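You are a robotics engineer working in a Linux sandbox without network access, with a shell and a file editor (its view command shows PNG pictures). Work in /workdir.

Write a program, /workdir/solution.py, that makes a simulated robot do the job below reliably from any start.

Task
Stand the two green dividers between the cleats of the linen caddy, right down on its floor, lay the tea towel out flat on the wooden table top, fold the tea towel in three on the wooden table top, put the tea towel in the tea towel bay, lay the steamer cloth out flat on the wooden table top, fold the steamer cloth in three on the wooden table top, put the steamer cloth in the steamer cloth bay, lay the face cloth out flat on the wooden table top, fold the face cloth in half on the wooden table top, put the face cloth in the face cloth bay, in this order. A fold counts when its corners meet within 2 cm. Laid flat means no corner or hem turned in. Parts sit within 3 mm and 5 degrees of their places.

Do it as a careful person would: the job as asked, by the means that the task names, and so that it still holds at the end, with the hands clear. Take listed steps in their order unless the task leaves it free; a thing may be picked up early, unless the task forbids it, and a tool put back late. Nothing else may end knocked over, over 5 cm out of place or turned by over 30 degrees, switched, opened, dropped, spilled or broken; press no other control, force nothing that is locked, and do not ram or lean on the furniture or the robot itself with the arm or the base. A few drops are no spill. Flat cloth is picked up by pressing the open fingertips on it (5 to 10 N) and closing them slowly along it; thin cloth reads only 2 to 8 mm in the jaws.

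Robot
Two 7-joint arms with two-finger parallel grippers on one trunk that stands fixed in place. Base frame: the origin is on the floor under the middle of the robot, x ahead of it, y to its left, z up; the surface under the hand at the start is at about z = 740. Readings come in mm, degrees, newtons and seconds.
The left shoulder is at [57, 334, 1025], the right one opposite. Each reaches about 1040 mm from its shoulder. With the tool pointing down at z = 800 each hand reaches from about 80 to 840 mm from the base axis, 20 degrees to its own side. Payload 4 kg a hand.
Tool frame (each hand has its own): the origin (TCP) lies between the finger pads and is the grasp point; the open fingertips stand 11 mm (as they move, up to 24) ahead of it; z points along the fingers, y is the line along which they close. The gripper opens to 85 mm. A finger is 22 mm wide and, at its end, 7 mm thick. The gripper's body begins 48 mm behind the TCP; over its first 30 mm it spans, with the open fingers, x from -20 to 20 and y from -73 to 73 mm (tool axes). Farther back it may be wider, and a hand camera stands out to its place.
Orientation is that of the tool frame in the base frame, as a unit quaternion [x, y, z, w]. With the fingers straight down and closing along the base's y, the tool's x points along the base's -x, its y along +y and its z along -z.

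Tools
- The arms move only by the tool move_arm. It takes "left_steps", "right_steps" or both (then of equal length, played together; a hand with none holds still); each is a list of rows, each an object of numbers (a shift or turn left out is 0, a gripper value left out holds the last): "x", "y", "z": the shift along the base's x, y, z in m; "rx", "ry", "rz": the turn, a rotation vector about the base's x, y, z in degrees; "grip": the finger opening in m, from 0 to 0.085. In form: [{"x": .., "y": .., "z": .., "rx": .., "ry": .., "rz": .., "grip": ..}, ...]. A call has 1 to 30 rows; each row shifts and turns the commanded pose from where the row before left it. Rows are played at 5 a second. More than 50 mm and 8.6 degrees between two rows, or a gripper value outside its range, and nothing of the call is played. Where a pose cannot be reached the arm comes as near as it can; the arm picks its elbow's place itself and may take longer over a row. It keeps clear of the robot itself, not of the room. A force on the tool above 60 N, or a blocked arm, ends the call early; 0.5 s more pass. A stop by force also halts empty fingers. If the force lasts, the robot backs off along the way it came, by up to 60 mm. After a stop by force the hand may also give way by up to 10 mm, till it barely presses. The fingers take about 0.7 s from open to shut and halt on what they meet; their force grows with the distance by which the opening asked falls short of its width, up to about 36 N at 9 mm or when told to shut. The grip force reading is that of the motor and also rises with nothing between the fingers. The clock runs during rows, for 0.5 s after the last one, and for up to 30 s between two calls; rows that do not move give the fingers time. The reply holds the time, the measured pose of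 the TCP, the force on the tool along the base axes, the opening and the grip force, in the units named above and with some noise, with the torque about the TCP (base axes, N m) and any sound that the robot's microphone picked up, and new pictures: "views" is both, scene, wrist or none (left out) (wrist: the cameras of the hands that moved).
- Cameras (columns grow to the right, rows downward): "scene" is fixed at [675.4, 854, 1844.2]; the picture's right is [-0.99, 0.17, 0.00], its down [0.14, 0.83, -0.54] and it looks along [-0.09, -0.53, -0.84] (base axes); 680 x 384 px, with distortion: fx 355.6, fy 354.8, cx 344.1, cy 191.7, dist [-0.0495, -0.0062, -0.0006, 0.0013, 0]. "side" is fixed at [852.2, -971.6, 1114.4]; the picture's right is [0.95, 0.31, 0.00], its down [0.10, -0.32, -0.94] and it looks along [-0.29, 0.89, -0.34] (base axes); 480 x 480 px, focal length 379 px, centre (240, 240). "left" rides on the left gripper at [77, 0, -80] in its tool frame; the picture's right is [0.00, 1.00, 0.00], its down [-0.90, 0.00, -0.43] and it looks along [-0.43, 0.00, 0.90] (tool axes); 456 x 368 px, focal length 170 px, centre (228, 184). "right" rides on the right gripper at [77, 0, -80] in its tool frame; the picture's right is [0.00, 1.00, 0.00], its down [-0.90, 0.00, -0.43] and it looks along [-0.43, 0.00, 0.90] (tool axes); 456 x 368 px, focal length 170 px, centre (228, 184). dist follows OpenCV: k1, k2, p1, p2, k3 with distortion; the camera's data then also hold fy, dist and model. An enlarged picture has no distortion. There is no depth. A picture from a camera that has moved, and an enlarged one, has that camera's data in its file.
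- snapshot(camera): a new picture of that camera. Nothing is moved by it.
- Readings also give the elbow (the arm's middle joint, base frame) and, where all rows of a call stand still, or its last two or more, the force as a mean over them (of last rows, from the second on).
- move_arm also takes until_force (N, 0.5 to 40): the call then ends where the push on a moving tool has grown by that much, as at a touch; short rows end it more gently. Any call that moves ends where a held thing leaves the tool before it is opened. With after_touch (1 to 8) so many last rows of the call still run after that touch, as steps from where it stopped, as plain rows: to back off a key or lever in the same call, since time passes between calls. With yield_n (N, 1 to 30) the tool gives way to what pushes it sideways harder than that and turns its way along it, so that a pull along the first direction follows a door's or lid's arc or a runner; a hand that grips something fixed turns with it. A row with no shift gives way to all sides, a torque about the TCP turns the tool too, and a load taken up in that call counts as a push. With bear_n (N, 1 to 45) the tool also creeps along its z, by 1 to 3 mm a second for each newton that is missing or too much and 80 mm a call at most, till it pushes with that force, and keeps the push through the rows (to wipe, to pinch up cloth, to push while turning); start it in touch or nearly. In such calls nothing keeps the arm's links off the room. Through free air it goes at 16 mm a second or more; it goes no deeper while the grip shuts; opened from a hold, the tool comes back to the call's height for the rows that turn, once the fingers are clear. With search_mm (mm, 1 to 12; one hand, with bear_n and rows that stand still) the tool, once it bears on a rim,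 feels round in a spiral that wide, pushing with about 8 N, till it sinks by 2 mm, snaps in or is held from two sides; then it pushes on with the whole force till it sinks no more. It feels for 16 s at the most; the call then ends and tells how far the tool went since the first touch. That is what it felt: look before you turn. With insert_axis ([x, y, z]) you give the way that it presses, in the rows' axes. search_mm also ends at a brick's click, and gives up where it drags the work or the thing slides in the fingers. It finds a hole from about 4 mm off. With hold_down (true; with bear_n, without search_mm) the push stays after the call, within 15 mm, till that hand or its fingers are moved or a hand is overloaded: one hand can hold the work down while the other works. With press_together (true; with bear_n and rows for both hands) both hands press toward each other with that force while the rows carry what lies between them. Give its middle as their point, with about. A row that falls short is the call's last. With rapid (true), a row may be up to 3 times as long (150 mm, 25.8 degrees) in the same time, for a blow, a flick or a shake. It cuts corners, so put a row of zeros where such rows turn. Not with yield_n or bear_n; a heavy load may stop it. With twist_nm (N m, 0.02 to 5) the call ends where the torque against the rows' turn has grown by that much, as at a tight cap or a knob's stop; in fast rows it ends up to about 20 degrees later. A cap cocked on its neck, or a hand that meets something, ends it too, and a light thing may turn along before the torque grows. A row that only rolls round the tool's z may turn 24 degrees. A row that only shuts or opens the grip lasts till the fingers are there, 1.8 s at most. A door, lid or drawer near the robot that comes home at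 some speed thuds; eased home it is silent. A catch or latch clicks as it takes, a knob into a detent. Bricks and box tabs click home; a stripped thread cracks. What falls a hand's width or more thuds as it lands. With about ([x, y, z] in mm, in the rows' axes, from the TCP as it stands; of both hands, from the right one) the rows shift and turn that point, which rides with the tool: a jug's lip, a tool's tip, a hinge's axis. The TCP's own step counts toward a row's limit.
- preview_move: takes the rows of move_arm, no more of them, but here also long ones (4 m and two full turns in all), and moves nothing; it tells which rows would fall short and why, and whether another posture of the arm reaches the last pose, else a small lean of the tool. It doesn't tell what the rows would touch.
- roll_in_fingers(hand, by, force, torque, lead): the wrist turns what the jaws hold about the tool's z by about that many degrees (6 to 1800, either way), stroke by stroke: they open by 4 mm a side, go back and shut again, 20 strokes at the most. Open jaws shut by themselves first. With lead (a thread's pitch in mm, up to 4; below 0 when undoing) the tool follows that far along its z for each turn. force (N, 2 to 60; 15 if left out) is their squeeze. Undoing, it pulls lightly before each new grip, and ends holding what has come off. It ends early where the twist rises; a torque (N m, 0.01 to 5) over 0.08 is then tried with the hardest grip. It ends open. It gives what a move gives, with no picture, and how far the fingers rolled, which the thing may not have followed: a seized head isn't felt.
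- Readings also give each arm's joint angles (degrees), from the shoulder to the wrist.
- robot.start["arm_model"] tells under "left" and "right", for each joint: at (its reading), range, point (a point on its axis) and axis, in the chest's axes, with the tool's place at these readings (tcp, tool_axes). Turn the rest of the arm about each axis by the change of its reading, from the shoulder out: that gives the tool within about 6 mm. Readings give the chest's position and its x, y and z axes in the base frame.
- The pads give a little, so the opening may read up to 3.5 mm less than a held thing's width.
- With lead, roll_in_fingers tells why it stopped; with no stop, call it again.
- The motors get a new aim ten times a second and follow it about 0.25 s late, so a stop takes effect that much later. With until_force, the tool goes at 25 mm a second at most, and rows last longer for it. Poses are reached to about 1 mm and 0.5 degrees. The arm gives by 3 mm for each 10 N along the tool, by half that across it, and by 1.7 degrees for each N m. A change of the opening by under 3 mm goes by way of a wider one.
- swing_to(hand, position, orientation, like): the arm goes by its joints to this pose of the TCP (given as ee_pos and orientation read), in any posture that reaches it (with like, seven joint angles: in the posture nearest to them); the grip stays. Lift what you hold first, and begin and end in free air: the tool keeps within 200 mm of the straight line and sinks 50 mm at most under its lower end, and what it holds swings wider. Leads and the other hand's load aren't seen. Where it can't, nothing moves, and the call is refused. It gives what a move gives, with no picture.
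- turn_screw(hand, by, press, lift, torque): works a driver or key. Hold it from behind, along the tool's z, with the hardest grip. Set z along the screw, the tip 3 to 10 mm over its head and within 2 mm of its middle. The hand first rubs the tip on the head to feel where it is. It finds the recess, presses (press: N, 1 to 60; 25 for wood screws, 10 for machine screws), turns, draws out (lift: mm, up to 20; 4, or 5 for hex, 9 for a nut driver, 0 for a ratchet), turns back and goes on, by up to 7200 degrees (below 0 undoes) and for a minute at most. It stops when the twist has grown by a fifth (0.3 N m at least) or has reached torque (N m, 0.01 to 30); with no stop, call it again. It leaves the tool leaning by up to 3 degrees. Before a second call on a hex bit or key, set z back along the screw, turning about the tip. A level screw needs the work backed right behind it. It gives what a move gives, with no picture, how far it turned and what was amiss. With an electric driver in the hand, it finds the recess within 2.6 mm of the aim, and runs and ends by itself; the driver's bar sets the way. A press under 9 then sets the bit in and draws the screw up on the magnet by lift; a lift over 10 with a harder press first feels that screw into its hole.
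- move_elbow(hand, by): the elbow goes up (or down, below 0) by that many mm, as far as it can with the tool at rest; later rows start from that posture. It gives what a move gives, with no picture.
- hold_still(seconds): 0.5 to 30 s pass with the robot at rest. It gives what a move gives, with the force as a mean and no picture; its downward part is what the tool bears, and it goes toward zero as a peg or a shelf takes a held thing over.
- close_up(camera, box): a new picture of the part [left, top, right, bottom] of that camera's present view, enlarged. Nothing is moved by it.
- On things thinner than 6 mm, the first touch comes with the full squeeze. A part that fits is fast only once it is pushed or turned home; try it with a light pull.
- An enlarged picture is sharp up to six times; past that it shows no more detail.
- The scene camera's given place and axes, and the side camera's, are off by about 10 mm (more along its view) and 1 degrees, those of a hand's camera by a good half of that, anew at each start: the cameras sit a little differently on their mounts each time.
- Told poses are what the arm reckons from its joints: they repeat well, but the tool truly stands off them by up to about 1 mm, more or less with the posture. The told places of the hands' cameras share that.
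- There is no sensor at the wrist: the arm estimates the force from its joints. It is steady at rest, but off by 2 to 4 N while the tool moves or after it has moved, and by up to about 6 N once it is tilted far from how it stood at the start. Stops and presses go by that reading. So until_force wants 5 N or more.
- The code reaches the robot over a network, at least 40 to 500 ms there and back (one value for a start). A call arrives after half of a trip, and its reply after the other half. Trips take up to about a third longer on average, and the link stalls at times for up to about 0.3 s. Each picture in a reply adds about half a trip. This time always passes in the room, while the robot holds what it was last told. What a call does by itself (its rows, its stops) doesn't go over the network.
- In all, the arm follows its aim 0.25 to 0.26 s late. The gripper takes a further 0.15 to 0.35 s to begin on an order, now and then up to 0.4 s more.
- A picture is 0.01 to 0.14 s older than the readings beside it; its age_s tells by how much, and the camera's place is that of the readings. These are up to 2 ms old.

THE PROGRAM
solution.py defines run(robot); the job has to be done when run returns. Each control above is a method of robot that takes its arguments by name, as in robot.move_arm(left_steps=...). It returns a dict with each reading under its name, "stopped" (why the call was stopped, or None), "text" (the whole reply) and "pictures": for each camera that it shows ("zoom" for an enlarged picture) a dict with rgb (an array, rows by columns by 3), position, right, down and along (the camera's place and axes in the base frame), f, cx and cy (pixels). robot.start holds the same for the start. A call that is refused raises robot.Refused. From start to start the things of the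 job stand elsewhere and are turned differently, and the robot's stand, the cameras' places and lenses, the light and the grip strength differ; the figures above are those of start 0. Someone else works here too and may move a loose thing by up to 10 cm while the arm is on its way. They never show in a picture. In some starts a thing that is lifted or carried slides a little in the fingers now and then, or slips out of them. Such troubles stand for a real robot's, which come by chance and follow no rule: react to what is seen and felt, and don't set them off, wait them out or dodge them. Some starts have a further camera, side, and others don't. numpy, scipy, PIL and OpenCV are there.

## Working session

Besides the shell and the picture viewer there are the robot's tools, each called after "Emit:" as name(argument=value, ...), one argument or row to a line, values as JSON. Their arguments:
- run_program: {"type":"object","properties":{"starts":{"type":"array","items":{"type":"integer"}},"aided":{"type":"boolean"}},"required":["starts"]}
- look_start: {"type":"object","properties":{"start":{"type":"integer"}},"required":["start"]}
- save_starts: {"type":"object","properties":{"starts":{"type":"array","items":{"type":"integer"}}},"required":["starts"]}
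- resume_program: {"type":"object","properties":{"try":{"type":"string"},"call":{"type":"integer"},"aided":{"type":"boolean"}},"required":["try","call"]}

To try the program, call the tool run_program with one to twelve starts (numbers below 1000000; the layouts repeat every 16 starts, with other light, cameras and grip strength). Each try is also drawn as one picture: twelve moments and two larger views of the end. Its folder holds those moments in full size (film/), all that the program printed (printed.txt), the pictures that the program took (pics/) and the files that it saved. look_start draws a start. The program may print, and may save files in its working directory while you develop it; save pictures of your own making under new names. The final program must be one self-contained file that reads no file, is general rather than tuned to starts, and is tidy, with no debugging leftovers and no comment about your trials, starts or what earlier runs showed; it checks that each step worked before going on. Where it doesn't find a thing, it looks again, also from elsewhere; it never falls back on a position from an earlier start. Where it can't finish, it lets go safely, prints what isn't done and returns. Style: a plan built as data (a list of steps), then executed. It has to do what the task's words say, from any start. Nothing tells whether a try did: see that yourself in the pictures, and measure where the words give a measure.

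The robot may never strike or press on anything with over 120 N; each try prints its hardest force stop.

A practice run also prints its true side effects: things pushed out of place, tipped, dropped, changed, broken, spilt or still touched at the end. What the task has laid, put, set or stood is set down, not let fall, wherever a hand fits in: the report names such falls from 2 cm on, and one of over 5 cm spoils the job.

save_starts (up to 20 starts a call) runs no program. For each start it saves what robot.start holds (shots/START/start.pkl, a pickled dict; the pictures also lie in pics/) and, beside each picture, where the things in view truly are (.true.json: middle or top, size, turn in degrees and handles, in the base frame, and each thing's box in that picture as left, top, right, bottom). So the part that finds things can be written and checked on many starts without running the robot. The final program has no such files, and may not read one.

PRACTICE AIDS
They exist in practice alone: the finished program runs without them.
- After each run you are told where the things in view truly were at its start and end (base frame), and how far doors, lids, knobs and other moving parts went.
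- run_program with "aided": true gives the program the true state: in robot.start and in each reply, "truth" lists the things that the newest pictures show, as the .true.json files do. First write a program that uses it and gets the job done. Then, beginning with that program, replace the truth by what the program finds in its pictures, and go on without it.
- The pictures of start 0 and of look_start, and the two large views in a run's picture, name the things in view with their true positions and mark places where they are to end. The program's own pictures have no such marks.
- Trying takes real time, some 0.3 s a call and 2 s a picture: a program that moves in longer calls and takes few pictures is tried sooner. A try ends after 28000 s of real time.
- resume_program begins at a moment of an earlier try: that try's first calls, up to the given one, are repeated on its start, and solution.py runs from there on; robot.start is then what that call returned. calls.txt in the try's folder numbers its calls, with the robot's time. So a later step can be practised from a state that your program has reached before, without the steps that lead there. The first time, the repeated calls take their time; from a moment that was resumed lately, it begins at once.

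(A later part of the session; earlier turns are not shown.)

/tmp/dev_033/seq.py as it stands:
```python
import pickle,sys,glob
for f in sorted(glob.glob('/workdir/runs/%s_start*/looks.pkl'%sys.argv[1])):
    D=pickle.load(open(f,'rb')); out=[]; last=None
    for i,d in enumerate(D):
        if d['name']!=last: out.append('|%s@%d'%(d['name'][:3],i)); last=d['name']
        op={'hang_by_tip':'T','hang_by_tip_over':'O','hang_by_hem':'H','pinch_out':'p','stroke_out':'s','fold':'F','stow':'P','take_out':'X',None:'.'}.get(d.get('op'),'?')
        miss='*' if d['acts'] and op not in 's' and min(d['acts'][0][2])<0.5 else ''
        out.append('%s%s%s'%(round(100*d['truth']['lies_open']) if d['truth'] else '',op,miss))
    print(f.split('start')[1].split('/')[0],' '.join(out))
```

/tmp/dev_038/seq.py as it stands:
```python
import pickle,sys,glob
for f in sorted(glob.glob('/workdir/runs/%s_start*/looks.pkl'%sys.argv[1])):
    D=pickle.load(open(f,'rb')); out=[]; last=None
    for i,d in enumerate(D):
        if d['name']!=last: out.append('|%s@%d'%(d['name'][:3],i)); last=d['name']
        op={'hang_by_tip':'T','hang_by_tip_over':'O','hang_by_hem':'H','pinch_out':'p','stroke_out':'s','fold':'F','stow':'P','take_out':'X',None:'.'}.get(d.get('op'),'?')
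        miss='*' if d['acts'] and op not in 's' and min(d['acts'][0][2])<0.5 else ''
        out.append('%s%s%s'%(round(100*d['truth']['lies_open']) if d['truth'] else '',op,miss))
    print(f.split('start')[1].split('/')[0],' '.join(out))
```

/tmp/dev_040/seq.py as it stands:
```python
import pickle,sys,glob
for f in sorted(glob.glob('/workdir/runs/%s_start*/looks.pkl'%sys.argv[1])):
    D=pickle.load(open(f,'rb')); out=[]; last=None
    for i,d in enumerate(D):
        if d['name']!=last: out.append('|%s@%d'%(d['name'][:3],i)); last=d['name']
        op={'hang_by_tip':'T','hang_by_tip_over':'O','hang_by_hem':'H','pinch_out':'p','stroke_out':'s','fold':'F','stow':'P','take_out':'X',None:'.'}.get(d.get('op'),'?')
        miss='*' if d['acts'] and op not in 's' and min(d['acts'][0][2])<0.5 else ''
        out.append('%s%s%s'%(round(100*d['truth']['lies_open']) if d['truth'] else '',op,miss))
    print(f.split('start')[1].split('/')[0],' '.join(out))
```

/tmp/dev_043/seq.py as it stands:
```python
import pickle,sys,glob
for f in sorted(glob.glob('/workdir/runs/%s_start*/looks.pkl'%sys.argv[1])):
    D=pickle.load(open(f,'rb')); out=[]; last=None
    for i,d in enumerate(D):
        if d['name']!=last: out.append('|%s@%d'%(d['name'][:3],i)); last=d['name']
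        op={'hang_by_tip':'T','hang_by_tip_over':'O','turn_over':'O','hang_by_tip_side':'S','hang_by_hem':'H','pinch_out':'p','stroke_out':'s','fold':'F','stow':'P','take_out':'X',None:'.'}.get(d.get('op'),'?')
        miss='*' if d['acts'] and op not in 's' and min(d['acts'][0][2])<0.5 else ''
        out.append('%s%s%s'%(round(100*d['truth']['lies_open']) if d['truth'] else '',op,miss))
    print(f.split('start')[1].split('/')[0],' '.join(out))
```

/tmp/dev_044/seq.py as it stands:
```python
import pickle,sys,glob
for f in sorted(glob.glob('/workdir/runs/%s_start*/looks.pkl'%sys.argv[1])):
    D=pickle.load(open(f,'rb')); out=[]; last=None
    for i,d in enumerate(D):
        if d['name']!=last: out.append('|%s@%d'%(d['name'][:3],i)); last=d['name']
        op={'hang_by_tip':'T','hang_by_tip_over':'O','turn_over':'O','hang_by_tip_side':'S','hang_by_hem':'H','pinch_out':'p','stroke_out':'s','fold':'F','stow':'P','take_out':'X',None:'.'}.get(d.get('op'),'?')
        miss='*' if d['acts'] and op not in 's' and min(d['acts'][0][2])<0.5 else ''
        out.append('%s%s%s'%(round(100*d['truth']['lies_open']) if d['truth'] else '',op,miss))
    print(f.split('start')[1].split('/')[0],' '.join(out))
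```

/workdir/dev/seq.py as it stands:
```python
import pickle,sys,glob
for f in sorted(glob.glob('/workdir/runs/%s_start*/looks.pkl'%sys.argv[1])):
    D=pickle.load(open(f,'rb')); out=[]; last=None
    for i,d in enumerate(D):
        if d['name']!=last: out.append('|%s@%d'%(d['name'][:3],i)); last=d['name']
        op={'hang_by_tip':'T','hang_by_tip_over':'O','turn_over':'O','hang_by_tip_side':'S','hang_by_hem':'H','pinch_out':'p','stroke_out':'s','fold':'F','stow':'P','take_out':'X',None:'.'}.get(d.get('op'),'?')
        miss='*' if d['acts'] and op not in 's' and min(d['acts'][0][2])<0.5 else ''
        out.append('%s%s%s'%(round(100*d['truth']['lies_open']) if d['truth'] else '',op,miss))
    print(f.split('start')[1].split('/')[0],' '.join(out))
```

Emit:
run_program(
  starts=[80,81,82,83,84,85,86,87,88,89,90,91],
  aided=true,
)

```text
start 80: the program ran to its end; ended at 939 s after 506 calls; force stops 0; side effects: none; picture: runs/044_start80/film.png
truly, at the start (base frame, mm): caddy divider middle [584.0, 6.0, 761.0], turned 3.0 degrees; caddy divider middle [542.0, -59.0, 761.0], turned -1.0 degrees; tea towel middle [402.0, 385.0, 756.0], its own corners [[360.0, 509.0, 759.0], [326.0, 453.0, 741.0], [536.0, 284.0, 741.0], [403.0, 390.0, 768.0]], 26% lying open; wooden table top top [651.0, 150.0, 740.0], turned -90.0 degrees; tea towel bay top [434.0, -260.0, 746.0], turned -90.0 degrees; steamer cloth middle [671.0, 411.0, 756.0], its own corners [[641.0, 472.0, 743.0], [671.0, 373.0, 741.0], [701.0, 314.0, 741.0], [711.0, 525.0, 741.0]], 32% lying open; steamer cloth bay top [588.0, -260.0, 746.0], turned -90.0 degrees; face cloth middle [764.0, 107.0, 757.0], its own corners [[705.0, 182.0, 743.0], [727.0, 60.0, 743.0],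 [847.0, 4.0, 743.0], [809.0, 192.0, 744.0]], 34% lying open; face cloth bay top [738.0, -260.0, 746.0], turned -90.0 degrees; linen caddy middle [584.0, -260.0, 762.0], turned -90.0 degrees
truly, at the end (base frame, mm): caddy divider middle [519.0, -259.0, 767.0], turned 90.0 degrees; caddy divider middle [649.0, -260.0, 767.0], turned 90.0 degrees; tea towel middle [402.0, 384.0, 756.0], its own corners [[360.0, 509.0, 759.0], [326.0, 453.0, 741.0], [535.0, 283.0, 741.0], [403.0, 390.0, 768.0]], 26% lying open; wooden table top top [651.0, 150.0, 740.0], turned -90.0 degrees; tea towel bay top [430.0, -260.0, 746.0], turned -90.0 degrees; steamer cloth middle [671.0, 411.0, 756.0], its own corners [[641.0, 472.0, 743.0], [671.0, 373.0, 741.0], [701.0, 314.0, 741.0], [711.0, 525.0, 741.0]], 32% lying open; steamer cloth bay top [584.0, -260.0, 746.0], turned -90.0 degrees; face cloth middle [659.0, 86.0, 753.0], its own corners [[606.0, 133.0, 743.0], [736.0, 139.0, 746.0], [702.0, 154.0, 746.0], [565.0, 139.0, 743.0]], 37% lying open; face cloth bay top [734.0, -260.0, 746.0], turned -90.0 degrees; linen caddy middle [580.0, -260.0, 762.0], turned -90.0 degrees
sdd!!!LF!

start 81: the program ran to its end; ended at 909 s after 423 calls; force stops 0; side effects: none; picture: runs/044_start81/film.png
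truly, at the start (base frame, mm): caddy divider middle [426.0, 251.0, 761.0], turned -7.0 degrees; caddy divider middle [562.0, 132.0, 761.0], turned 7.0 degrees; tea towel middle [367.0, 515.0, 755.0], its own corners [[320.0, 645.0, 767.0], [302.0, 588.0, 742.0], [484.0, 471.0, 741.0], [397.0, 474.0, 757.0]], 25% lying open; wooden table top top [601.0, 300.0, 740.0], turned -90.0 degrees; tea towel bay top [384.0, -110.0, 746.0], turned -90.0 degrees; steamer cloth middle [616.0, 584.0, 759.0], its own corners [[567.0, 629.0, 741.0], [621.0, 532.0, 741.0], [577.0, 552.0, 796.0], [621.0, 700.0, 741.0]], 25% lying open; steamer cloth bay top [538.0, -110.0, 746.0], turned -90.0 degrees; face cloth middle [761.0, 302.0, 759.0], its own corners [[675.0, 337.0, 743.0], [718.0, 263.0, 744.0], [882.0, 239.0, 743.0], [752.0, 400.0, 745.0]], 37% lying open; face cloth bay top [688.0, -110.0, 746.0], turned -90.0 degrees; linen caddy middle [534.0, -110.0, 762.0], turned -90.0 degrees
truly, at the end (base frame, mm): caddy divider middle [466.0, -107.0, 767.0], turned 90.0 degrees; caddy divider middle [596.0, -107.0, 767.0], turned 90.0 degrees; tea towel middle [367.0, -103.0, 750.0], its own corners [[302.0, -232.0, 749.0], [308.0, 24.0, 752.0], [433.0, 17.0, 767.0], [413.0, -234.0, 755.0]], 34% lying open; wooden table top top [601.0, 300.0, 740.0], turned -90.0 degrees; tea towel bay top [377.0, -108.0, 746.0], turned -90.0 degrees; steamer cloth middle [533.0, 246.0, 743.0], its own corners [[657.0, 371.0, 745.0], [428.0, 366.0, 742.0], [404.0, 128.0, 741.0], [653.0, 123.0, 743.0]], 91% lying open; steamer cloth bay top [531.0, -108.0, 746.0], turned -90.0 degrees; face cloth middle [496.0, 797.0, 755.0], its own corners [[452.0, 820.0, 765.0], [663.0, 798.0, 752.0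], [517.0, 855.0, 743.0], [344.0, 740.0, 743.0]], 44% lying open; face cloth bay top [681.0, -108.0, 746.0], turned -90.0 degrees; linen caddy middle [527.0, -108.0, 762.0], turned -90.0 degrees
sdd!LFP!!LF!!!!

start 82: the program ran to its end; ended at 908 s after 513 calls; force stops 0; side effects: none; picture: runs/044_start82/film.png
truly, at the start (base frame, mm): caddy divider middle [420.0, 173.0, 761.0], turned 34.0 degrees; caddy divider middle [408.0, 49.0, 761.0], turned 4.0 degrees; tea towel middle [320.0, 447.0, 756.0], its own corners [[240.0, 563.0, 764.0], [222.0, 504.0, 741.0], [462.0, 391.0, 741.0], [444.0, 418.0, 741.0]], 27% lying open; wooden table top top [551.0, 250.0, 740.0], turned -90.0 degrees; tea towel bay top [334.0, -160.0, 746.0], turned -90.0 degrees; steamer cloth middle [622.0, 489.0, 755.0], its own corners [[607.0, 542.0, 741.0], [587.0, 440.0, 748.0], [626.0, 411.0, 748.0], [686.0, 595.0, 741.0]], 32% lying open; steamer cloth bay top [488.0, -160.0, 746.0], turned -90.0 degrees; face cloth middle [654.0, 217.0, 760.0], its own corners [[580.0, 281.0, 743.0], [602.0, 180.0, 743.0], [777.0, 137.0, 743.0], [698.0, 306.0, 744.0]], 34% lying open; face cloth bay top [638.0, -160.0, 746.0], turned -90.0 degrees; linen caddy middle [484.0, -160.0, 762.0], turned -90.0 degrees
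truly, at the end (base frame, mm): caddy divider middle [416.0, -159.0, 767.0], turned 90.0 degrees; caddy divider middle [546.0, -158.0, 767.0], turned 90.0 degrees; tea towel middle [320.0, 447.0, 756.0], its own corners [[240.0, 563.0, 764.0], [222.0, 504.0, 741.0], [462.0, 391.0, 741.0], [444.0, 418.0, 741.0]], 27% lying open; wooden table top top [551.0, 250.0, 740.0], turned -90.0 degrees; tea towel bay top [327.0, -160.0, 746.0], turned -90.0 degrees; steamer cloth middle [504.0, 159.0, 742.0], its own corners [[376.0, 281.0, 741.0], [614.0, 277.0, 740.0], [631.0, 41.0, 746.0], [410.0, 52.0, 741.0]], 92% lying open; steamer cloth bay top [480.0, -159.0, 746.0], turned -90.0 degrees; face cloth middle [455.0, 716.0, 748.0], its own corners [[300.0, 684.0, 754.0], [364.0, 710.0, 743.0], [581.0, 789.0, 743.0], [470.0, 851.0, 744.0]], 62% lying open; face cloth bay top [630.0, -157.0, 746.0], turned -90.0 degrees; linen caddy middle [477.0, -159.0, 762.0], turned -90.0 degrees
sdd!!LF!!!LF!!LF!!!

start 83: the program ran to its end; ended at 913 s after 411 calls; force stops 0; side effects: none; picture: runs/044_start83/film.png
truly, at the start (base frame, mm): caddy divider middle [476.0, 71.0, 761.0], turned 150.0 degrees; caddy divider middle [514.0, -41.0, 761.0], turned 2.0 degrees; tea towel middle [416.0, 406.0, 758.0], its own corners [[346.0, 520.0, 757.0], [331.0, 460.0, 741.0], [543.0, 317.0, 741.0], [433.0, 394.0, 783.0]], 24% lying open; wooden table top top [651.0, 150.0, 740.0], turned -90.0 degrees; tea towel bay top [434.0, -260.0, 746.0], turned -90.0 degrees; steamer cloth middle [718.0, 440.0, 759.0], its own corners [[654.0, 491.0, 741.0], [718.0, 381.0, 741.0], [682.0, 395.0, 765.0], [717.0, 545.0, 741.0]], 25% lying open; steamer cloth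 bay top [588.0, -260.0, 746.0], turned -90.0 degrees; face cloth middle [783.0, 155.0, 759.0], its own corners [[708.0, 220.0, 743.0], [729.0, 123.0, 743.0], [881.0, 50.0, 743.0], [809.0, 252.0, 744.0]], 38% lying open; face cloth bay top [738.0, -260.0, 746.0], turned -90.0 degrees; linen caddy middle [584.0, -260.0, 762.0], turned -90.0 degrees
truly, at the end (base frame, mm): caddy divider middle [516.0, -258.0, 767.0], turned 90.0 degrees; caddy divider middle [646.0, -259.0, 767.0], turned 90.0 degrees; tea towel middle [625.0, 93.0, 752.0], its own corners [[507.0, 67.0, 741.0], [492.0, 26.0, 741.0], [838.0, 48.0, 750.0], [685.0, 126.0, 741.0]], 45% lying open; wooden table top top [651.0, 150.0, 740.0], turned -90.0 degrees; tea towel bay top [427.0, -259.0, 746.0], turned -90.0 degrees; steamer cloth middle [718.0, 440.0, 759.0], its own corners [[654.0, 491.0, 741.0], [718.0, 381.0, 741.0], [682.0, 395.0, 765.0], [717.0, 545.0, 741.0]], 25% lying open; steamer cloth bay top [580.0, -259.0, 746.0], turned -90.0 degrees; face cloth middle [728.0, -262.0, 753.0], its own corners [[772.0, -392.0, 757.0], [794.0, -146.0, 763.0], [796.0, -142.0, 749.0], [769.0, -390.0, 749.0]], 50% lying open; face cloth bay top [730.0, -259.0, 746.0], turned -90.0 degrees; linen caddy middle [577.0, -259.0, 762.0], turned -90.0 degrees
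sddLFPLF!!!LF!

start 84: the program ran to its end; ended at 914 s after 537 calls; force stops 0; side effects: none; picture: runs/044_start84/film.png
truly, at the start (base frame, mm): caddy divider middle [580.0, 106.0, 761.0], turned 67.0 degrees; caddy divider middle [509.0, -76.0, 761.0], turned 1.0 degrees; tea towel middle [464.0, 367.0, 755.0], its own corners [[433.0, 487.0, 753.0], [397.0, 436.0, 743.0], [597.0, 297.0, 741.0], [467.0, 351.0, 744.0]], 25% lying open; wooden table top top [651.0, 150.0, 740.0], turned -90.0 degrees; tea towel bay top [435.0, -260.0, 746.0], turned -90.0 degrees; steamer cloth middle [714.0, 398.0, 761.0], its own corners [[652.0, 428.0, 741.0], [705.0, 347.0, 741.0], [689.0, 361.0, 795.0], [735.0, 492.0, 741.0]], 22% lying open; steamer cloth bay top [588.0, -260.0, 746.0], turned -90.0 degrees; face cloth middle [828.0, 183.0, 759.0], its own corners [[763.0, 253.0, 743.0], [771.0, 156.0, 744.0], [916.0, 70.0, 743.0], [868.0, 278.0, 745.0]], 38% lying open; face cloth bay top [738.0, -260.0, 746.0], turned -90.0 degrees; linen caddy middle [585.0, -260.0, 762.0], turned -90.0 degrees
truly, at the end (base frame, mm): caddy divider middle [516.0, -257.0, 767.0], turned 90.0 degrees; caddy divider middle [646.0, -257.0, 767.0], turned 90.0 degrees; tea towel middle [425.0, 94.0, 744.0], its own corners [[365.0, 214.0, 746.0], [376.0, -34.0, 741.0], [486.0, -31.0, 753.0], [474.0, 216.0, 755.0]], 35% lying open; wooden table top top [651.0, 150.0, 740.0], turned -90.0 degrees; tea towel bay top [427.0, -258.0, 746.0], turned -90.0 degrees; steamer cloth middle [722.0, 427.0, 757.0], its own corners [[651.0, 431.0, 741.0], [729.0, 385.0, 741.0], [704.0, 400.0, 792.0], [737.0, 496.0, 741.0]], 20% lying open; steamer cloth bay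 top [580.0, -258.0, 746.0], turned -90.0 degrees; face cloth middle [632.0, 616.0, 756.0], its own corners [[697.0, 606.0, 743.0], [720.0, 635.0, 761.0], [500.0, 651.0, 743.0], [561.0, 549.0, 746.0]], 35% lying open; face cloth bay top [730.0, -257.0, 746.0], turned -90.0 degrees; linen caddy middle [577.0, -258.0, 762.0], turned -90.0 degrees
sdd!!!!!!!L

start 85: the program ran to its end; ended at 904 s after 427 calls; force stops 0; side effects: none; picture: runs/044_start85/film.png
truly, at the start (base frame, mm): caddy divider middle [547.0, 46.0, 761.0], turned -5.0 degrees; caddy divider middle [498.0, -22.0, 761.0], turned -3.0 degrees; tea towel middle [363.0, 430.0, 756.0], its own corners [[322.0, 560.0, 759.0], [284.0, 508.0, 744.0], [470.0, 331.0, 748.0], [470.0, 354.0, 741.0]], 26% lying open; wooden table top top [601.0, 200.0, 740.0], turned -90.0 degrees; tea towel bay top [384.0, -210.0, 746.0], turned -90.0 degrees; steamer cloth middle [640.0, 528.0, 758.0], its own corners [[587.0, 549.0, 741.0], [645.0, 464.0, 741.0], [691.0, 495.0, 741.0], [610.0, 642.0, 741.0]], 29% lying open; steamer cloth bay top [538.0, -210.0, 746.0], turned -90.0 degrees; face cloth middle [668.0, 241.0, 757.0], its own corners [[565.0, 260.0, 743.0], [632.0, 195.0, 751.0], [805.0, 211.0, 743.0], [634.0, 334.0, 744.0]], 39% lying open; face cloth bay top [688.0, -210.0, 746.0], turned -90.0 degrees; linen caddy middle [534.0, -210.0, 762.0], turned -90.0 degrees
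truly, at the end (base frame, mm): caddy divider middle [598.0, -210.0, 767.0], turned 90.0 degrees; caddy divider middle [468.0, -210.0, 767.0], turned 90.0 degrees; tea towel middle [363.0, 430.0, 756.0], its own corners [[322.0, 560.0, 759.0], [284.0, 508.0, 744.0], [470.0, 330.0, 748.0], [471.0, 354.0, 741.0]], 26% lying open; wooden table top top [601.0, 200.0, 740.0], turned -90.0 degrees; tea towel bay top [379.0, -210.0, 746.0], turned -90.0 degrees; steamer cloth middle [520.0, 135.0, 742.0], its own corners [[398.0, 254.0, 755.0], [392.0, 11.0, 746.0], [638.0, 7.0, 751.0], [645.0, 253.0, 751.0]], 96% lying open; steamer cloth bay top [533.0, -210.0, 746.0], turned -90.0 degrees; face cloth middle [511.0, 665.0, 751.0], its own corners [[360.0, 726.0, 751.0], [494.0, 670.0, 743.0], [674.0, 695.0, 743.0], [482.0, 681.0, 743.0]], 48% lying open; face cloth bay top [683.0, -210.0, 746.0], turned -90.0 degrees; linen caddy middle [529.0, -210.0, 762.0], turned -90.0 degrees; orange t-shirt middle [405.0, -594.0, 777.0], its own corners (two of the hem, then the upper outer ends) [[335.0, -596.0, 747.0], [396.0, -597.0, 746.0], [435.0, -691.0, 746.0], [348.0, -516.0, 751.0]], the middle of its top edge [490.0, -593.0, 748.0], 19% lying open; washing basket middle [503.0, -605.0, 777.0], turned -90.0 degrees; orange t-shirt middle [607.0, -613.0, 778.0], its own corners (two of the hem, then the upper outer ends) [[591.0, -656.0, 746.0], [594.0, -590.0, 746.0], [590.0, -523.0, 746.0], [646.0, -671.0, 746.0]], the middle of its top edge [611.0, -576.0, 793.0], 18% lying open
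sdd!!LF!!!LF!!!!L

start 86: the program ran to its end; ended at 931 s after 522 calls; force stops 0; side effects: none; picture: runs/044_start86/film.png
truly, at the start (base frame, mm): caddy divider middle [638.0, 50.0, 761.0], turned 29.0 degrees; caddy divider middle [594.0, -53.0, 761.0], turned 1.0 degrees; tea towel middle [397.0, 398.0, 758.0], its own corners [[362.0, 526.0, 764.0], [331.0, 481.0, 742.0], [524.0, 283.0, 741.0], [468.0, 286.0, 745.0]], 23% lying open; wooden table top top [651.0, 150.0, 740.0], turned -90.0 degrees; tea towel bay top [435.0, -260.0, 746.0], turned -90.0 degrees; steamer cloth middle [640.0, 405.0, 754.0], its own corners [[609.0, 462.0, 743.0], [598.0, 364.0, 744.0], [661.0, 293.0, 741.0], [700.0, 517.0, 741.0]], 36% lying open; steamer cloth bay top [588.0, -260.0, 746.0], turned -90.0 degrees; face cloth middle [801.0, 165.0, 759.0], its own corners [[695.0, 177.0, 743.0], [785.0, 100.0, 748.0], [938.0, 113.0, 745.0], [796.0, 268.0, 744.0]], 38% lying open; face cloth bay top [738.0, -260.0, 746.0], turned -90.0 degrees; orange t-shirt middle [455.0, -644.0, 777.0], its own corners (two of the hem, then the upper outer ends) [[385.0, -646.0, 747.0], [446.0, -647.0, 746.0], [485.0, -741.0, 746.0], [398.0, -565.0, 751.0]], the middle of its top edge [541.0, -643.0, 748.0], 19% lying open; washing basket middle [553.0, -655.0, 777.0], turned -90.0 degrees; orange t-shirt middle [657.0, -663.0, 778.0], its own corners (two of the hem, then the upper outer ends) [[641.0, -706.0, 746.0], [644.0, -640.0, 746.0], [640.0, -573.0, 746.0], [696.0, -721.0, 746.0]], the middle of its top edge [661.0, -626.0, 793.0], 18% lying open
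truly, at the end (base frame, mm): caddy divider middle [512.0, -255.0, 767.0], turned 91.0 degrees; caddy divider middle [642.0, -253.0, 767.0], turned 91.0 degrees; tea towel middle [548.0, 104.0, 742.0], its own corners [[364.0, 183.0, 741.0], [357.0, -17.0, 741.0], [737.0, -22.0, 741.0], [730.0, 225.0, 746.0]], 94% lying open; wooden table top top [651.0, 150.0, 740.0], turned -90.0 degrees; tea towel bay top [423.0, -255.0, 746.0], turned -89.0 degrees; steamer cloth middle [644.0, 406.0, 753.0], its own corners [[609.0, 462.0, 743.0], [598.0, 364.0, 744.0], [683.0, 298.0, 741.0], [700.0, 517.0, 741.0]], 36% lying open; steamer cloth bay top [576.0, -253.0, 746.0], turned -89.0 degrees; face cloth middle [714.0, -246.0, 752.0], its own corners [[775.0, -371.0, 749.0], [779.0, -363.0, 755.0], [753.0, -115.0, 759.0], [768.0, -126.0, 760.0]], 53% lying open; face cloth bay top [726.0, -252.0, 746.0], turned -89.0 degrees; linen caddy middle [573.0, -253.0, 762.0], turned -89.0 degrees
sdd!!LF!!LFP!!LF!!

start 87: the program ran to its end; ended at 909 s after 556 calls; force stops 0; side effects: none; picture: runs/044_start87/film.png
truly, at the start (base frame, mm): caddy divider middle [504.0, 109.0, 761.0], turned -173.0 degrees; caddy divider middle [558.0, -17.0, 761.0], turned -5.0 degrees; tea towel middle [406.0, 363.0, 757.0], its own corners [[392.0, 504.0, 767.0], [369.0, 453.0, 741.0], [503.0, 223.0, 741.0], [414.0, 363.0, 771.0]], 26% lying open; wooden table top top [651.0, 150.0, 740.0], turned -90.0 degrees; tea towel bay top [434.0, -260.0, 746.0], turned -90.0 degrees; steamer cloth middle [706.0, 446.0, 756.0], its own corners [[651.0, 488.0, 741.0], [715.0, 391.0, 741.0], [674.0, 430.0, 771.0], [670.0, 555.0, 741.0]], 26% lying open; steamer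 cloth bay top [588.0, -260.0, 746.0], turned -90.0 degrees; face cloth middle [773.0, 215.0, 759.0], its own corners [[691.0, 268.0, 743.0], [725.0, 174.0, 743.0], [896.0, 134.0, 743.0], [789.0, 313.0, 744.0]], 38% lying open; face cloth bay top [738.0, -260.0, 746.0], turned -90.0 degrees; linen caddy middle [584.0, -260.0, 762.0], turned -90.0 degrees
truly, at the end (base frame, mm): caddy divider middle [516.0, -259.0, 767.0], turned -90.0 degrees; caddy divider middle [646.0, -259.0, 767.0], turned 90.0 degrees; tea towel middle [426.0, -259.0, 751.0], its own corners [[499.0, -383.0, 752.0], [477.0, -133.0, 755.0], [361.0, -133.0, 762.0], [373.0, -382.0, 769.0]], 33% lying open; wooden table top top [651.0, 150.0, 740.0], turned -90.0 degrees; tea towel bay top [427.0, -260.0, 746.0], turned -90.0 degrees; steamer cloth middle [619.0, 98.0, 744.0], its own corners [[653.0, 226.0, 741.0], [653.0, -26.0, 747.0], [583.0, -31.0, 753.0], [590.0, 216.0, 755.0]], 35% lying open; steamer cloth bay top [581.0, -259.0, 746.0], turned -90.0 degrees; face cloth middle [644.0, 627.0, 758.0], its own corners [[703.0, 626.0, 747.0], [701.0, 630.0, 749.0], [546.0, 727.0, 743.0], [567.0, 550.0, 744.0]], 37% lying open; face cloth bay top [731.0, -259.0, 746.0], turned -90.0 degrees; linen caddy middle [577.0, -259.0, 762.0], turned -90.0 degrees
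sd!d!!!LF!P!!L

start 88: the program ran to its end; ended at 906 s after 540 calls; force stops 0; side effects: none; picture: runs/044_start88/film.png
truly, at the start (base frame, mm): caddy divider middle [606.0, 52.0, 761.0], turned 1.0 degrees; caddy divider middle [589.0, -37.0, 761.0], turned -17.0 degrees; tea towel middle [465.0, 367.0, 755.0], its own corners [[434.0, 487.0, 753.0], [397.0, 436.0, 743.0], [597.0, 297.0, 741.0], [467.0, 351.0, 744.0]], 25% lying open; wooden table top top [651.0, 150.0, 740.0], turned -90.0 degrees; tea towel bay top [434.0, -260.0, 746.0], turned -90.0 degrees; steamer cloth middle [713.0, 391.0, 757.0], its own corners [[665.0, 445.0, 742.0], [687.0, 337.0, 741.0], [752.0, 311.0, 741.0], [760.0, 499.0, 741.0]], 31% lying open; steamer cloth bay top [588.0, -260.0, 746.0], turned -90.0 degrees; face cloth middle [757.0, 186.0, 759.0], its own corners [[681.0, 234.0, 745.0], [717.0, 137.0, 743.0], [886.0, 116.0, 743.0], [769.0, 284.0, 744.0]], 36% lying open; face cloth bay top [738.0, -260.0, 746.0], turned -90.0 degrees; linen caddy middle [584.0, -260.0, 762.0], turned -90.0 degrees
truly, at the end (base frame, mm): caddy divider middle [517.0, -261.0, 767.0], turned 90.0 degrees; caddy divider middle [647.0, -261.0, 767.0], turned 90.0 degrees; tea towel middle [467.0, 369.0, 754.0], its own corners [[433.0, 487.0, 754.0], [397.0, 436.0, 743.0], [593.0, 331.0, 747.0], [469.0, 348.0, 744.0]], 26% lying open; wooden table top top [651.0, 150.0, 740.0], turned -90.0 degrees; tea towel bay top [428.0, -260.0, 746.0], turned -90.0 degrees; steamer cloth middle [636.0, 87.0, 744.0], its own corners [[680.0, 217.0, 741.0], [672.0, -29.0, 745.0], [607.0, -40.0, 756.0], [605.0, 208.0, 748.0]], 35% lying open; steamer cloth bay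 top [581.0, -260.0, 746.0], turned -90.0 degrees; face cloth middle [636.0, 616.0, 758.0], its own corners [[700.0, 636.0, 746.0], [714.0, 645.0, 751.0], [520.0, 686.0, 745.0], [571.0, 530.0, 744.0]], 37% lying open; face cloth bay top [731.0, -260.0, 746.0], turned -90.0 degrees; linen caddy middle [578.0, -260.0, 762.0], turned -90.0 degrees; orange t-shirt middle [455.0, -644.0, 777.0], its own corners (two of the hem, then the upper outer ends) [[385.0, -646.0, 747.0], [446.0, -647.0, 746.0], [485.0, -741.0, 746.0], [398.0, -566.0, 751.0]], the middle of its top edge [540.0, -643.0, 748.0], 19% lying open; washing basket middle [553.0, -655.0, 777.0], turned -90.0 degrees; orange t-shirt middle [657.0, -663.0, 778.0], its own corners (two of the hem, then the upper outer ends) [[641.0, -706.0, 746.0], [644.0, -640.0, 746.0], [640.0, -573.0, 746.0], [696.0, -721.0, 746.0]], the middle of its top edge [661.0, -626.0, 793.0], 18% lying open
truly, parts that move: hob four zone key slides from 0 (shut) to 2 (open) mm: -0 at the start, -0 to -0 on the way, -0 at the end; hob three zone key slides from 0 (shut) to 2 (open) mm: -0 at the start, -0 to -0 on the way, -0 at the end; hob two zone key slides from 0 (shut) to 2 (open) mm: -0 at the start, -0 to -0 on the way, -0 at the end
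sddLF!!!LF

start 89: the program ran to its end; ended at 921 s after 525 calls; force stops 0; side effects: none; picture: runs/044_start89/film.png
truly, at the start (base frame, mm): caddy divider middle [559.0, 161.0, 761.0], turned -16.0 degrees; caddy divider middle [578.0, 41.0, 761.0], turned 4.0 degrees; tea towel middle [430.0, 497.0, 758.0], its own corners [[405.0, 617.0, 760.0], [377.0, 571.0, 742.0], [530.0, 399.0, 745.0], [433.0, 500.0, 793.0]], 25% lying open; wooden table top top [651.0, 250.0, 740.0], turned -90.0 degrees; tea towel bay top [435.0, -160.0, 746.0], turned -90.0 degrees; steamer cloth middle [719.0, 465.0, 755.0], its own corners [[681.0, 523.0, 742.0], [717.0, 411.0, 741.0], [739.0, 363.0, 741.0], [762.0, 576.0, 741.0]], 32% lying open; steamer cloth bay top [588.0, -160.0, 746.0], turned -90.0 degrees; face cloth middle [773.0, 246.0, 759.0], its own corners [[694.0, 297.0, 743.0], [725.0, 207.0, 743.0], [896.0, 168.0, 743.0], [783.0, 345.0, 744.0]], 38% lying open; face cloth bay top [738.0, -160.0, 746.0], turned -90.0 degrees; linen caddy middle [585.0, -160.0, 762.0], turned -90.0 degrees
truly, at the end (base frame, mm): caddy divider middle [515.0, -158.0, 767.0], turned 90.0 degrees; caddy divider middle [645.0, -159.0, 767.0], turned 90.0 degrees; tea towel middle [423.0, -151.0, 750.0], its own corners [[478.0, -276.0, 764.0], [485.0, -35.0, 758.0], [373.0, -19.0, 747.0], [361.0, -276.0, 749.0]], 35% lying open; wooden table top top [651.0, 250.0, 740.0], turned -90.0 degrees; tea towel bay top [426.0, -159.0, 746.0], turned -90.0 degrees; steamer cloth middle [526.0, 189.0, 741.0], its own corners [[405.0, 315.0, 744.0], [654.0, 311.0, 747.0], [644.0, 64.0, 741.0], [399.0, 65.0, 744.0]], 97% lying open; steamer cloth bay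 top [580.0, -158.0, 746.0], turned -90.0 degrees; face cloth middle [723.0, -159.0, 752.0], its own corners [[780.0, -286.0, 749.0], [783.0, -278.0, 759.0], [777.0, -32.0, 754.0], [779.0, -36.0, 749.0]], 52% lying open; face cloth bay top [730.0, -158.0, 746.0], turned -90.0 degrees; linen caddy middle [576.0, -158.0, 762.0], turned -90.0 degrees
sddLFP!LFP!LF!!!

start 90: the program ran to its end; ended at 906 s after 493 calls; force stops 0; side effects: none; picture: runs/044_start90/film.png
truly, at the start (base frame, mm): caddy divider middle [467.0, 26.0, 761.0], turned 18.0 degrees; caddy divider middle [410.0, -64.0, 761.0], turned -6.0 degrees; tea towel middle [318.0, 371.0, 755.0], its own corners [[253.0, 483.0, 766.0], [230.0, 434.0, 744.0], [435.0, 281.0, 741.0], [345.0, 349.0, 761.0]], 27% lying open; wooden table top top [551.0, 150.0, 740.0], turned -90.0 degrees; tea towel bay top [334.0, -260.0, 746.0], turned -90.0 degrees; steamer cloth middle [620.0, 392.0, 762.0], its own corners [[565.0, 442.0, 742.0], [616.0, 334.0, 741.0], [595.0, 338.0, 757.0], [650.0, 480.0, 741.0]], 21% lying open; steamer cloth bay top [488.0, -260.0, 746.0], turned -90.0 degrees; face cloth middle [649.0, 131.0, 758.0], its own corners [[563.0, 165.0, 743.0], [611.0, 76.0, 745.0], [784.0, 76.0, 743.0], [652.0, 231.0, 744.0]], 38% lying open; face cloth bay top [638.0, -260.0, 746.0], turned -90.0 degrees; linen caddy middle [484.0, -260.0, 762.0], turned -90.0 degrees
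truly, at the end (base frame, mm): caddy divider middle [417.0, -260.0, 767.0], turned 90.0 degrees; caddy divider middle [547.0, -260.0, 767.0], turned 90.0 degrees; tea towel middle [633.0, 103.0, 754.0], its own corners [[489.0, 79.0, 741.0], [461.0, 113.0, 748.0], [722.0, 64.0, 753.0], [691.0, 90.0, 747.0]], 37% lying open; wooden table top top [551.0, 150.0, 740.0], turned -90.0 degrees; tea towel bay top [328.0, -260.0, 746.0], turned -90.0 degrees; steamer cloth middle [643.0, 393.0, 755.0], its own corners [[554.0, 422.0, 741.0], [627.0, 331.0, 742.0], [668.0, 336.0, 741.0], [639.0, 496.0, 741.0]], 30% lying open; steamer cloth bay top [482.0, -260.0, 746.0], turned -90.0 degrees; face cloth middle [447.0, 612.0, 751.0], its own corners [[300.0, 585.0, 743.0], [388.0, 653.0, 763.0], [575.0, 691.0, 750.0], [394.0, 656.0, 749.0]], 44% lying open; face cloth bay top [632.0, -260.0, 746.0], turned -90.0 degrees
sdd!!!!LF!

start 91: the program ran to its end; ended at 905 s after 545 calls; force stops 0; side effects: none; picture: runs/044_start91/film.png
truly, at the start (base frame, mm): caddy divider middle [557.0, 190.0, 761.0], turned 170.0 degrees; caddy divider middle [445.0, 60.0, 761.0], turned -4.0 degrees; tea towel middle [313.0, 431.0, 757.0], its own corners [[309.0, 552.0, 759.0], [256.0, 518.0, 743.0], [401.0, 314.0, 741.0], [330.0, 435.0, 781.0]], 24% lying open; wooden table top top [551.0, 250.0, 740.0], turned -90.0 degrees; tea towel bay top [334.0, -160.0, 746.0], turned -90.0 degrees; steamer cloth middle [615.0, 507.0, 759.0], its own corners [[549.0, 548.0, 741.0], [629.0, 462.0, 741.0], [576.0, 481.0, 763.0], [584.0, 613.0, 741.0]], 25% lying open; steamer cloth bay top [488.0, -160.0, 746.0], turned -90.0 degrees; face cloth middle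 [657.0, 286.0, 759.0], its own corners [[581.0, 334.0, 745.0], [617.0, 237.0, 743.0], [786.0, 216.0, 743.0], [669.0, 384.0, 744.0]], 36% lying open; face cloth bay top [638.0, -160.0, 746.0], turned -90.0 degrees; linen caddy middle [484.0, -160.0, 762.0], turned -90.0 degrees
truly, at the end (base frame, mm): caddy divider middle [418.0, -160.0, 767.0], turned -90.0 degrees; caddy divider middle [548.0, -159.0, 767.0], turned 90.0 degrees; tea towel middle [495.0, 464.0, 749.0], its own corners [[329.0, 430.0, 741.0], [345.0, 407.0, 741.0], [679.0, 484.0, 741.0], [583.0, 572.0, 741.0]], 43% lying open; wooden table top top [551.0, 250.0, 740.0], turned -90.0 degrees; tea towel bay top [329.0, -159.0, 746.0], turned -90.0 degrees; steamer cloth middle [510.0, 216.0, 742.0], its own corners [[377.0, 316.0, 741.0], [601.0, 347.0, 741.0], [653.0, 117.0, 741.0], [413.0, 73.0, 743.0]], 95% lying open; steamer cloth bay top [483.0, -159.0, 746.0], turned -90.0 degrees; face cloth middle [452.0, 705.0, 752.0], its own corners [[291.0, 682.0, 745.0], [438.0, 758.0, 743.0], [622.0, 728.0, 743.0], [394.0, 759.0, 743.0]], 47% lying open; face cloth bay top [633.0, -160.0, 746.0], turned -90.0 degrees; linen caddy middle [479.0, -159.0, 762.0], turned -90.0 degrees; orange t-shirt middle [355.0, -544.0, 777.0], its own corners (two of the hem, then the upper outer ends) [[285.0, -546.0, 747.0], [346.0, -547.0, 746.0], [385.0, -641.0, 746.0], [298.0, -466.0, 751.0]], the middle of its top edge [440.0, -543.0, 748.0], 19% lying open; washing basket middle [453.0, -555.0, 777.0], turned -90.0 degrees; orange t-shirt middle [557.0, -563.0, 778.0], its own corners (two of the hem, then the upper outer ends) [[541.0, -606.0, 746.0], [544.0, -540.0, 746.0], [540.0, -473.0, 746.0], [596.0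, -621.0, 746.0]], the middle of its top edge [561.0, -526.0, 793.0], 18% lying open
truly, parts that move: hob four zone key slides from 0 (shut) to 2 (open) mm: -0 at the start, -0 to -0 on the way, -0 at the end; hob three zone key slides from 0 (shut) to 2 (open) mm: -0 at the start, -0 to -0 on the way, -0 at the end; hob two zone key slides from 0 (shut) to 2 (open) mm: -0 at the start, -0 to -0 on the way, -0 at the end
sdd!!LF!!!!!
```

```bash
cd /workdir; python3 dev/seq.py 044; grep -h TROUBLE runs/044_start*/log.txt | sed -E 's/TROUBLE ([A-Za-z]+) [0-9]+ /\1 /' | sort | uniq -c | sort -rn
```

```text
80 |fac@0 34H 41H 57H 64H 62H 60H 60H 58H 57T 52H 56H 56H 53H 53H 53T 51H 50H 51H 49H 49T 42H 58H 99. 99F 51. 51P 53. 53X
81 |fac@0 37T |tea@1 25T 45H* 44H 61H 91H 96. 96F 35. 35P 34. |ste@11 25T 77H* 79H 79H 98. 98F 35. 35P 33P 32H 55H* 57H 54H* 54H
82 |fac@0 34T |ste@1 32T 75H 78H* 80H 98. 98F 36. 36P 34P 35H 70H* 71H 95. 95F 35. 35P 35P 36H 65H 96. 96F 32. 32P 32P 32H 58H 58H 56H 91s 93s 93p
83 |fac@0 38T 53H 57H 79H 100. 100F 50. 50P 50. |tea@9 24T 36H 60H 96. 96F 34. 34P 36. 36X 22H 67H* 67H 66H 98. 98F 32. 32P 35. 35X
84 |fac@0 38T |tea@1 25H 38H 41H 58H 92s 93s 92O 90H 43H 41H 59H* 59H* 58H 61H 61H 62H 61H 75H* 75H 90. 90H 96s 96O 90p 90p 89s 89p 89H 97. 97F
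85 |fac@0 39T |ste@1 29T 48H* 48H 90H 88H 96. 96F 32. 32P 31P 32H 60H* 61H 97. 97F 35. 35P 33P 30H 32H 36H 66H 65H 96.
86 |fac@0 38T 41H* 41H 42H 94p 95s 96s 93H 100. 100F 52. 52P 33. 33X 35H 36T 36H 90H 100. 100F 51. 51P 53. |tea@23 23H* 24H 54H 54H 94. 94F 33. 33P 20H* 21H 58H
87 |fac@0 38T |tea@1 26H 61H* 61H* 61H* 61H 77H 95p 95. 95F 34. 34P 34P 33. |ste@14 26T 47H 52H* 53H 97p 96s 96s 96H 95p 96s 96s 96H 96p 96s 96s 96O 80H 96p 97s 97p 95s 98. 98F
88 |fac@0 36T |ste@1 31T 52H 88H 95s 95p 96p 96s 97. 97F 36. 36P 34P 31. 31X 28H 43H 69H 91p 92s 92p 93s 93H* 94p 93p 93s 93s 92p 93s 87H 92p 93p 92s 92H 93p 93s 93s 95. 95F 35.
89 |fac@0 38T 34H 76H 99. 99F 52. 52P 52. |tea@8 25H 54H 69H* 71H 92H 97p 96p 97. 97F 35. 35P 35. |ste@20 32T 64H 89H* 89H 95p 98. 98F 35. 35P 34P 33H 61H 96H* 94H
90 |fac@0 38T |tea@1 27H 57H 56H 55H 55H 55H 56T 56T 39H 39H 42H 43H 40T 38H 47H 41H 57H 90H 98p 97s 97. 97F 32. 32P 34. 34X
91 |fac@0 36T |tea@1 24T |ste@2 27T 38H* 39H 88H 95p* 97. 97F 34. 34P 34. 34X 17T 43H 64H 62H 74H* 75H 94s 94O 80s 80p 82s 82H 97p 98s 96s 96H* 94p 96s 96s 96H 98p 98s 98s 98O*
     24 Trouble lay the steamer cloth out flat the fingers missed the steamer cloth
     19 Trouble lay the tea towel out flat the fingers missed the tea towel
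      8 Trouble put the steamer cloth in its bay the fingers got only the top layer of the steamer cloth
      7 Undone put the steamer cloth in its bay the fingers got only the top layer of the steamer cloth
      6 Trouble lay the face cloth out flat the fingers missed the face cloth
      3 Undone put the tea towel in its bay the tea towel does not lie folded in its bay
      2 Undone put the steamer cloth in its bay the steamer cloth does not lie folded in its bay
      2 Undone put the face cloth in its bay the face cloth does not lie folded in its bay
      1 Undone put the tea towel in its bay the cloth could not be carried: it slipped or was out of reach
      1 Undone lay the tea towel out flat the cloth could not be carried: it slipped or was out of reach
      1 Trouble stand a divider between the near cleats the divider did not go down between the cleats
      1 Trouble put the tea towel in its bay the fingers got only the top layer of the tea towel
      1 Trouble lay the tea towel out flat the hands would meet
```

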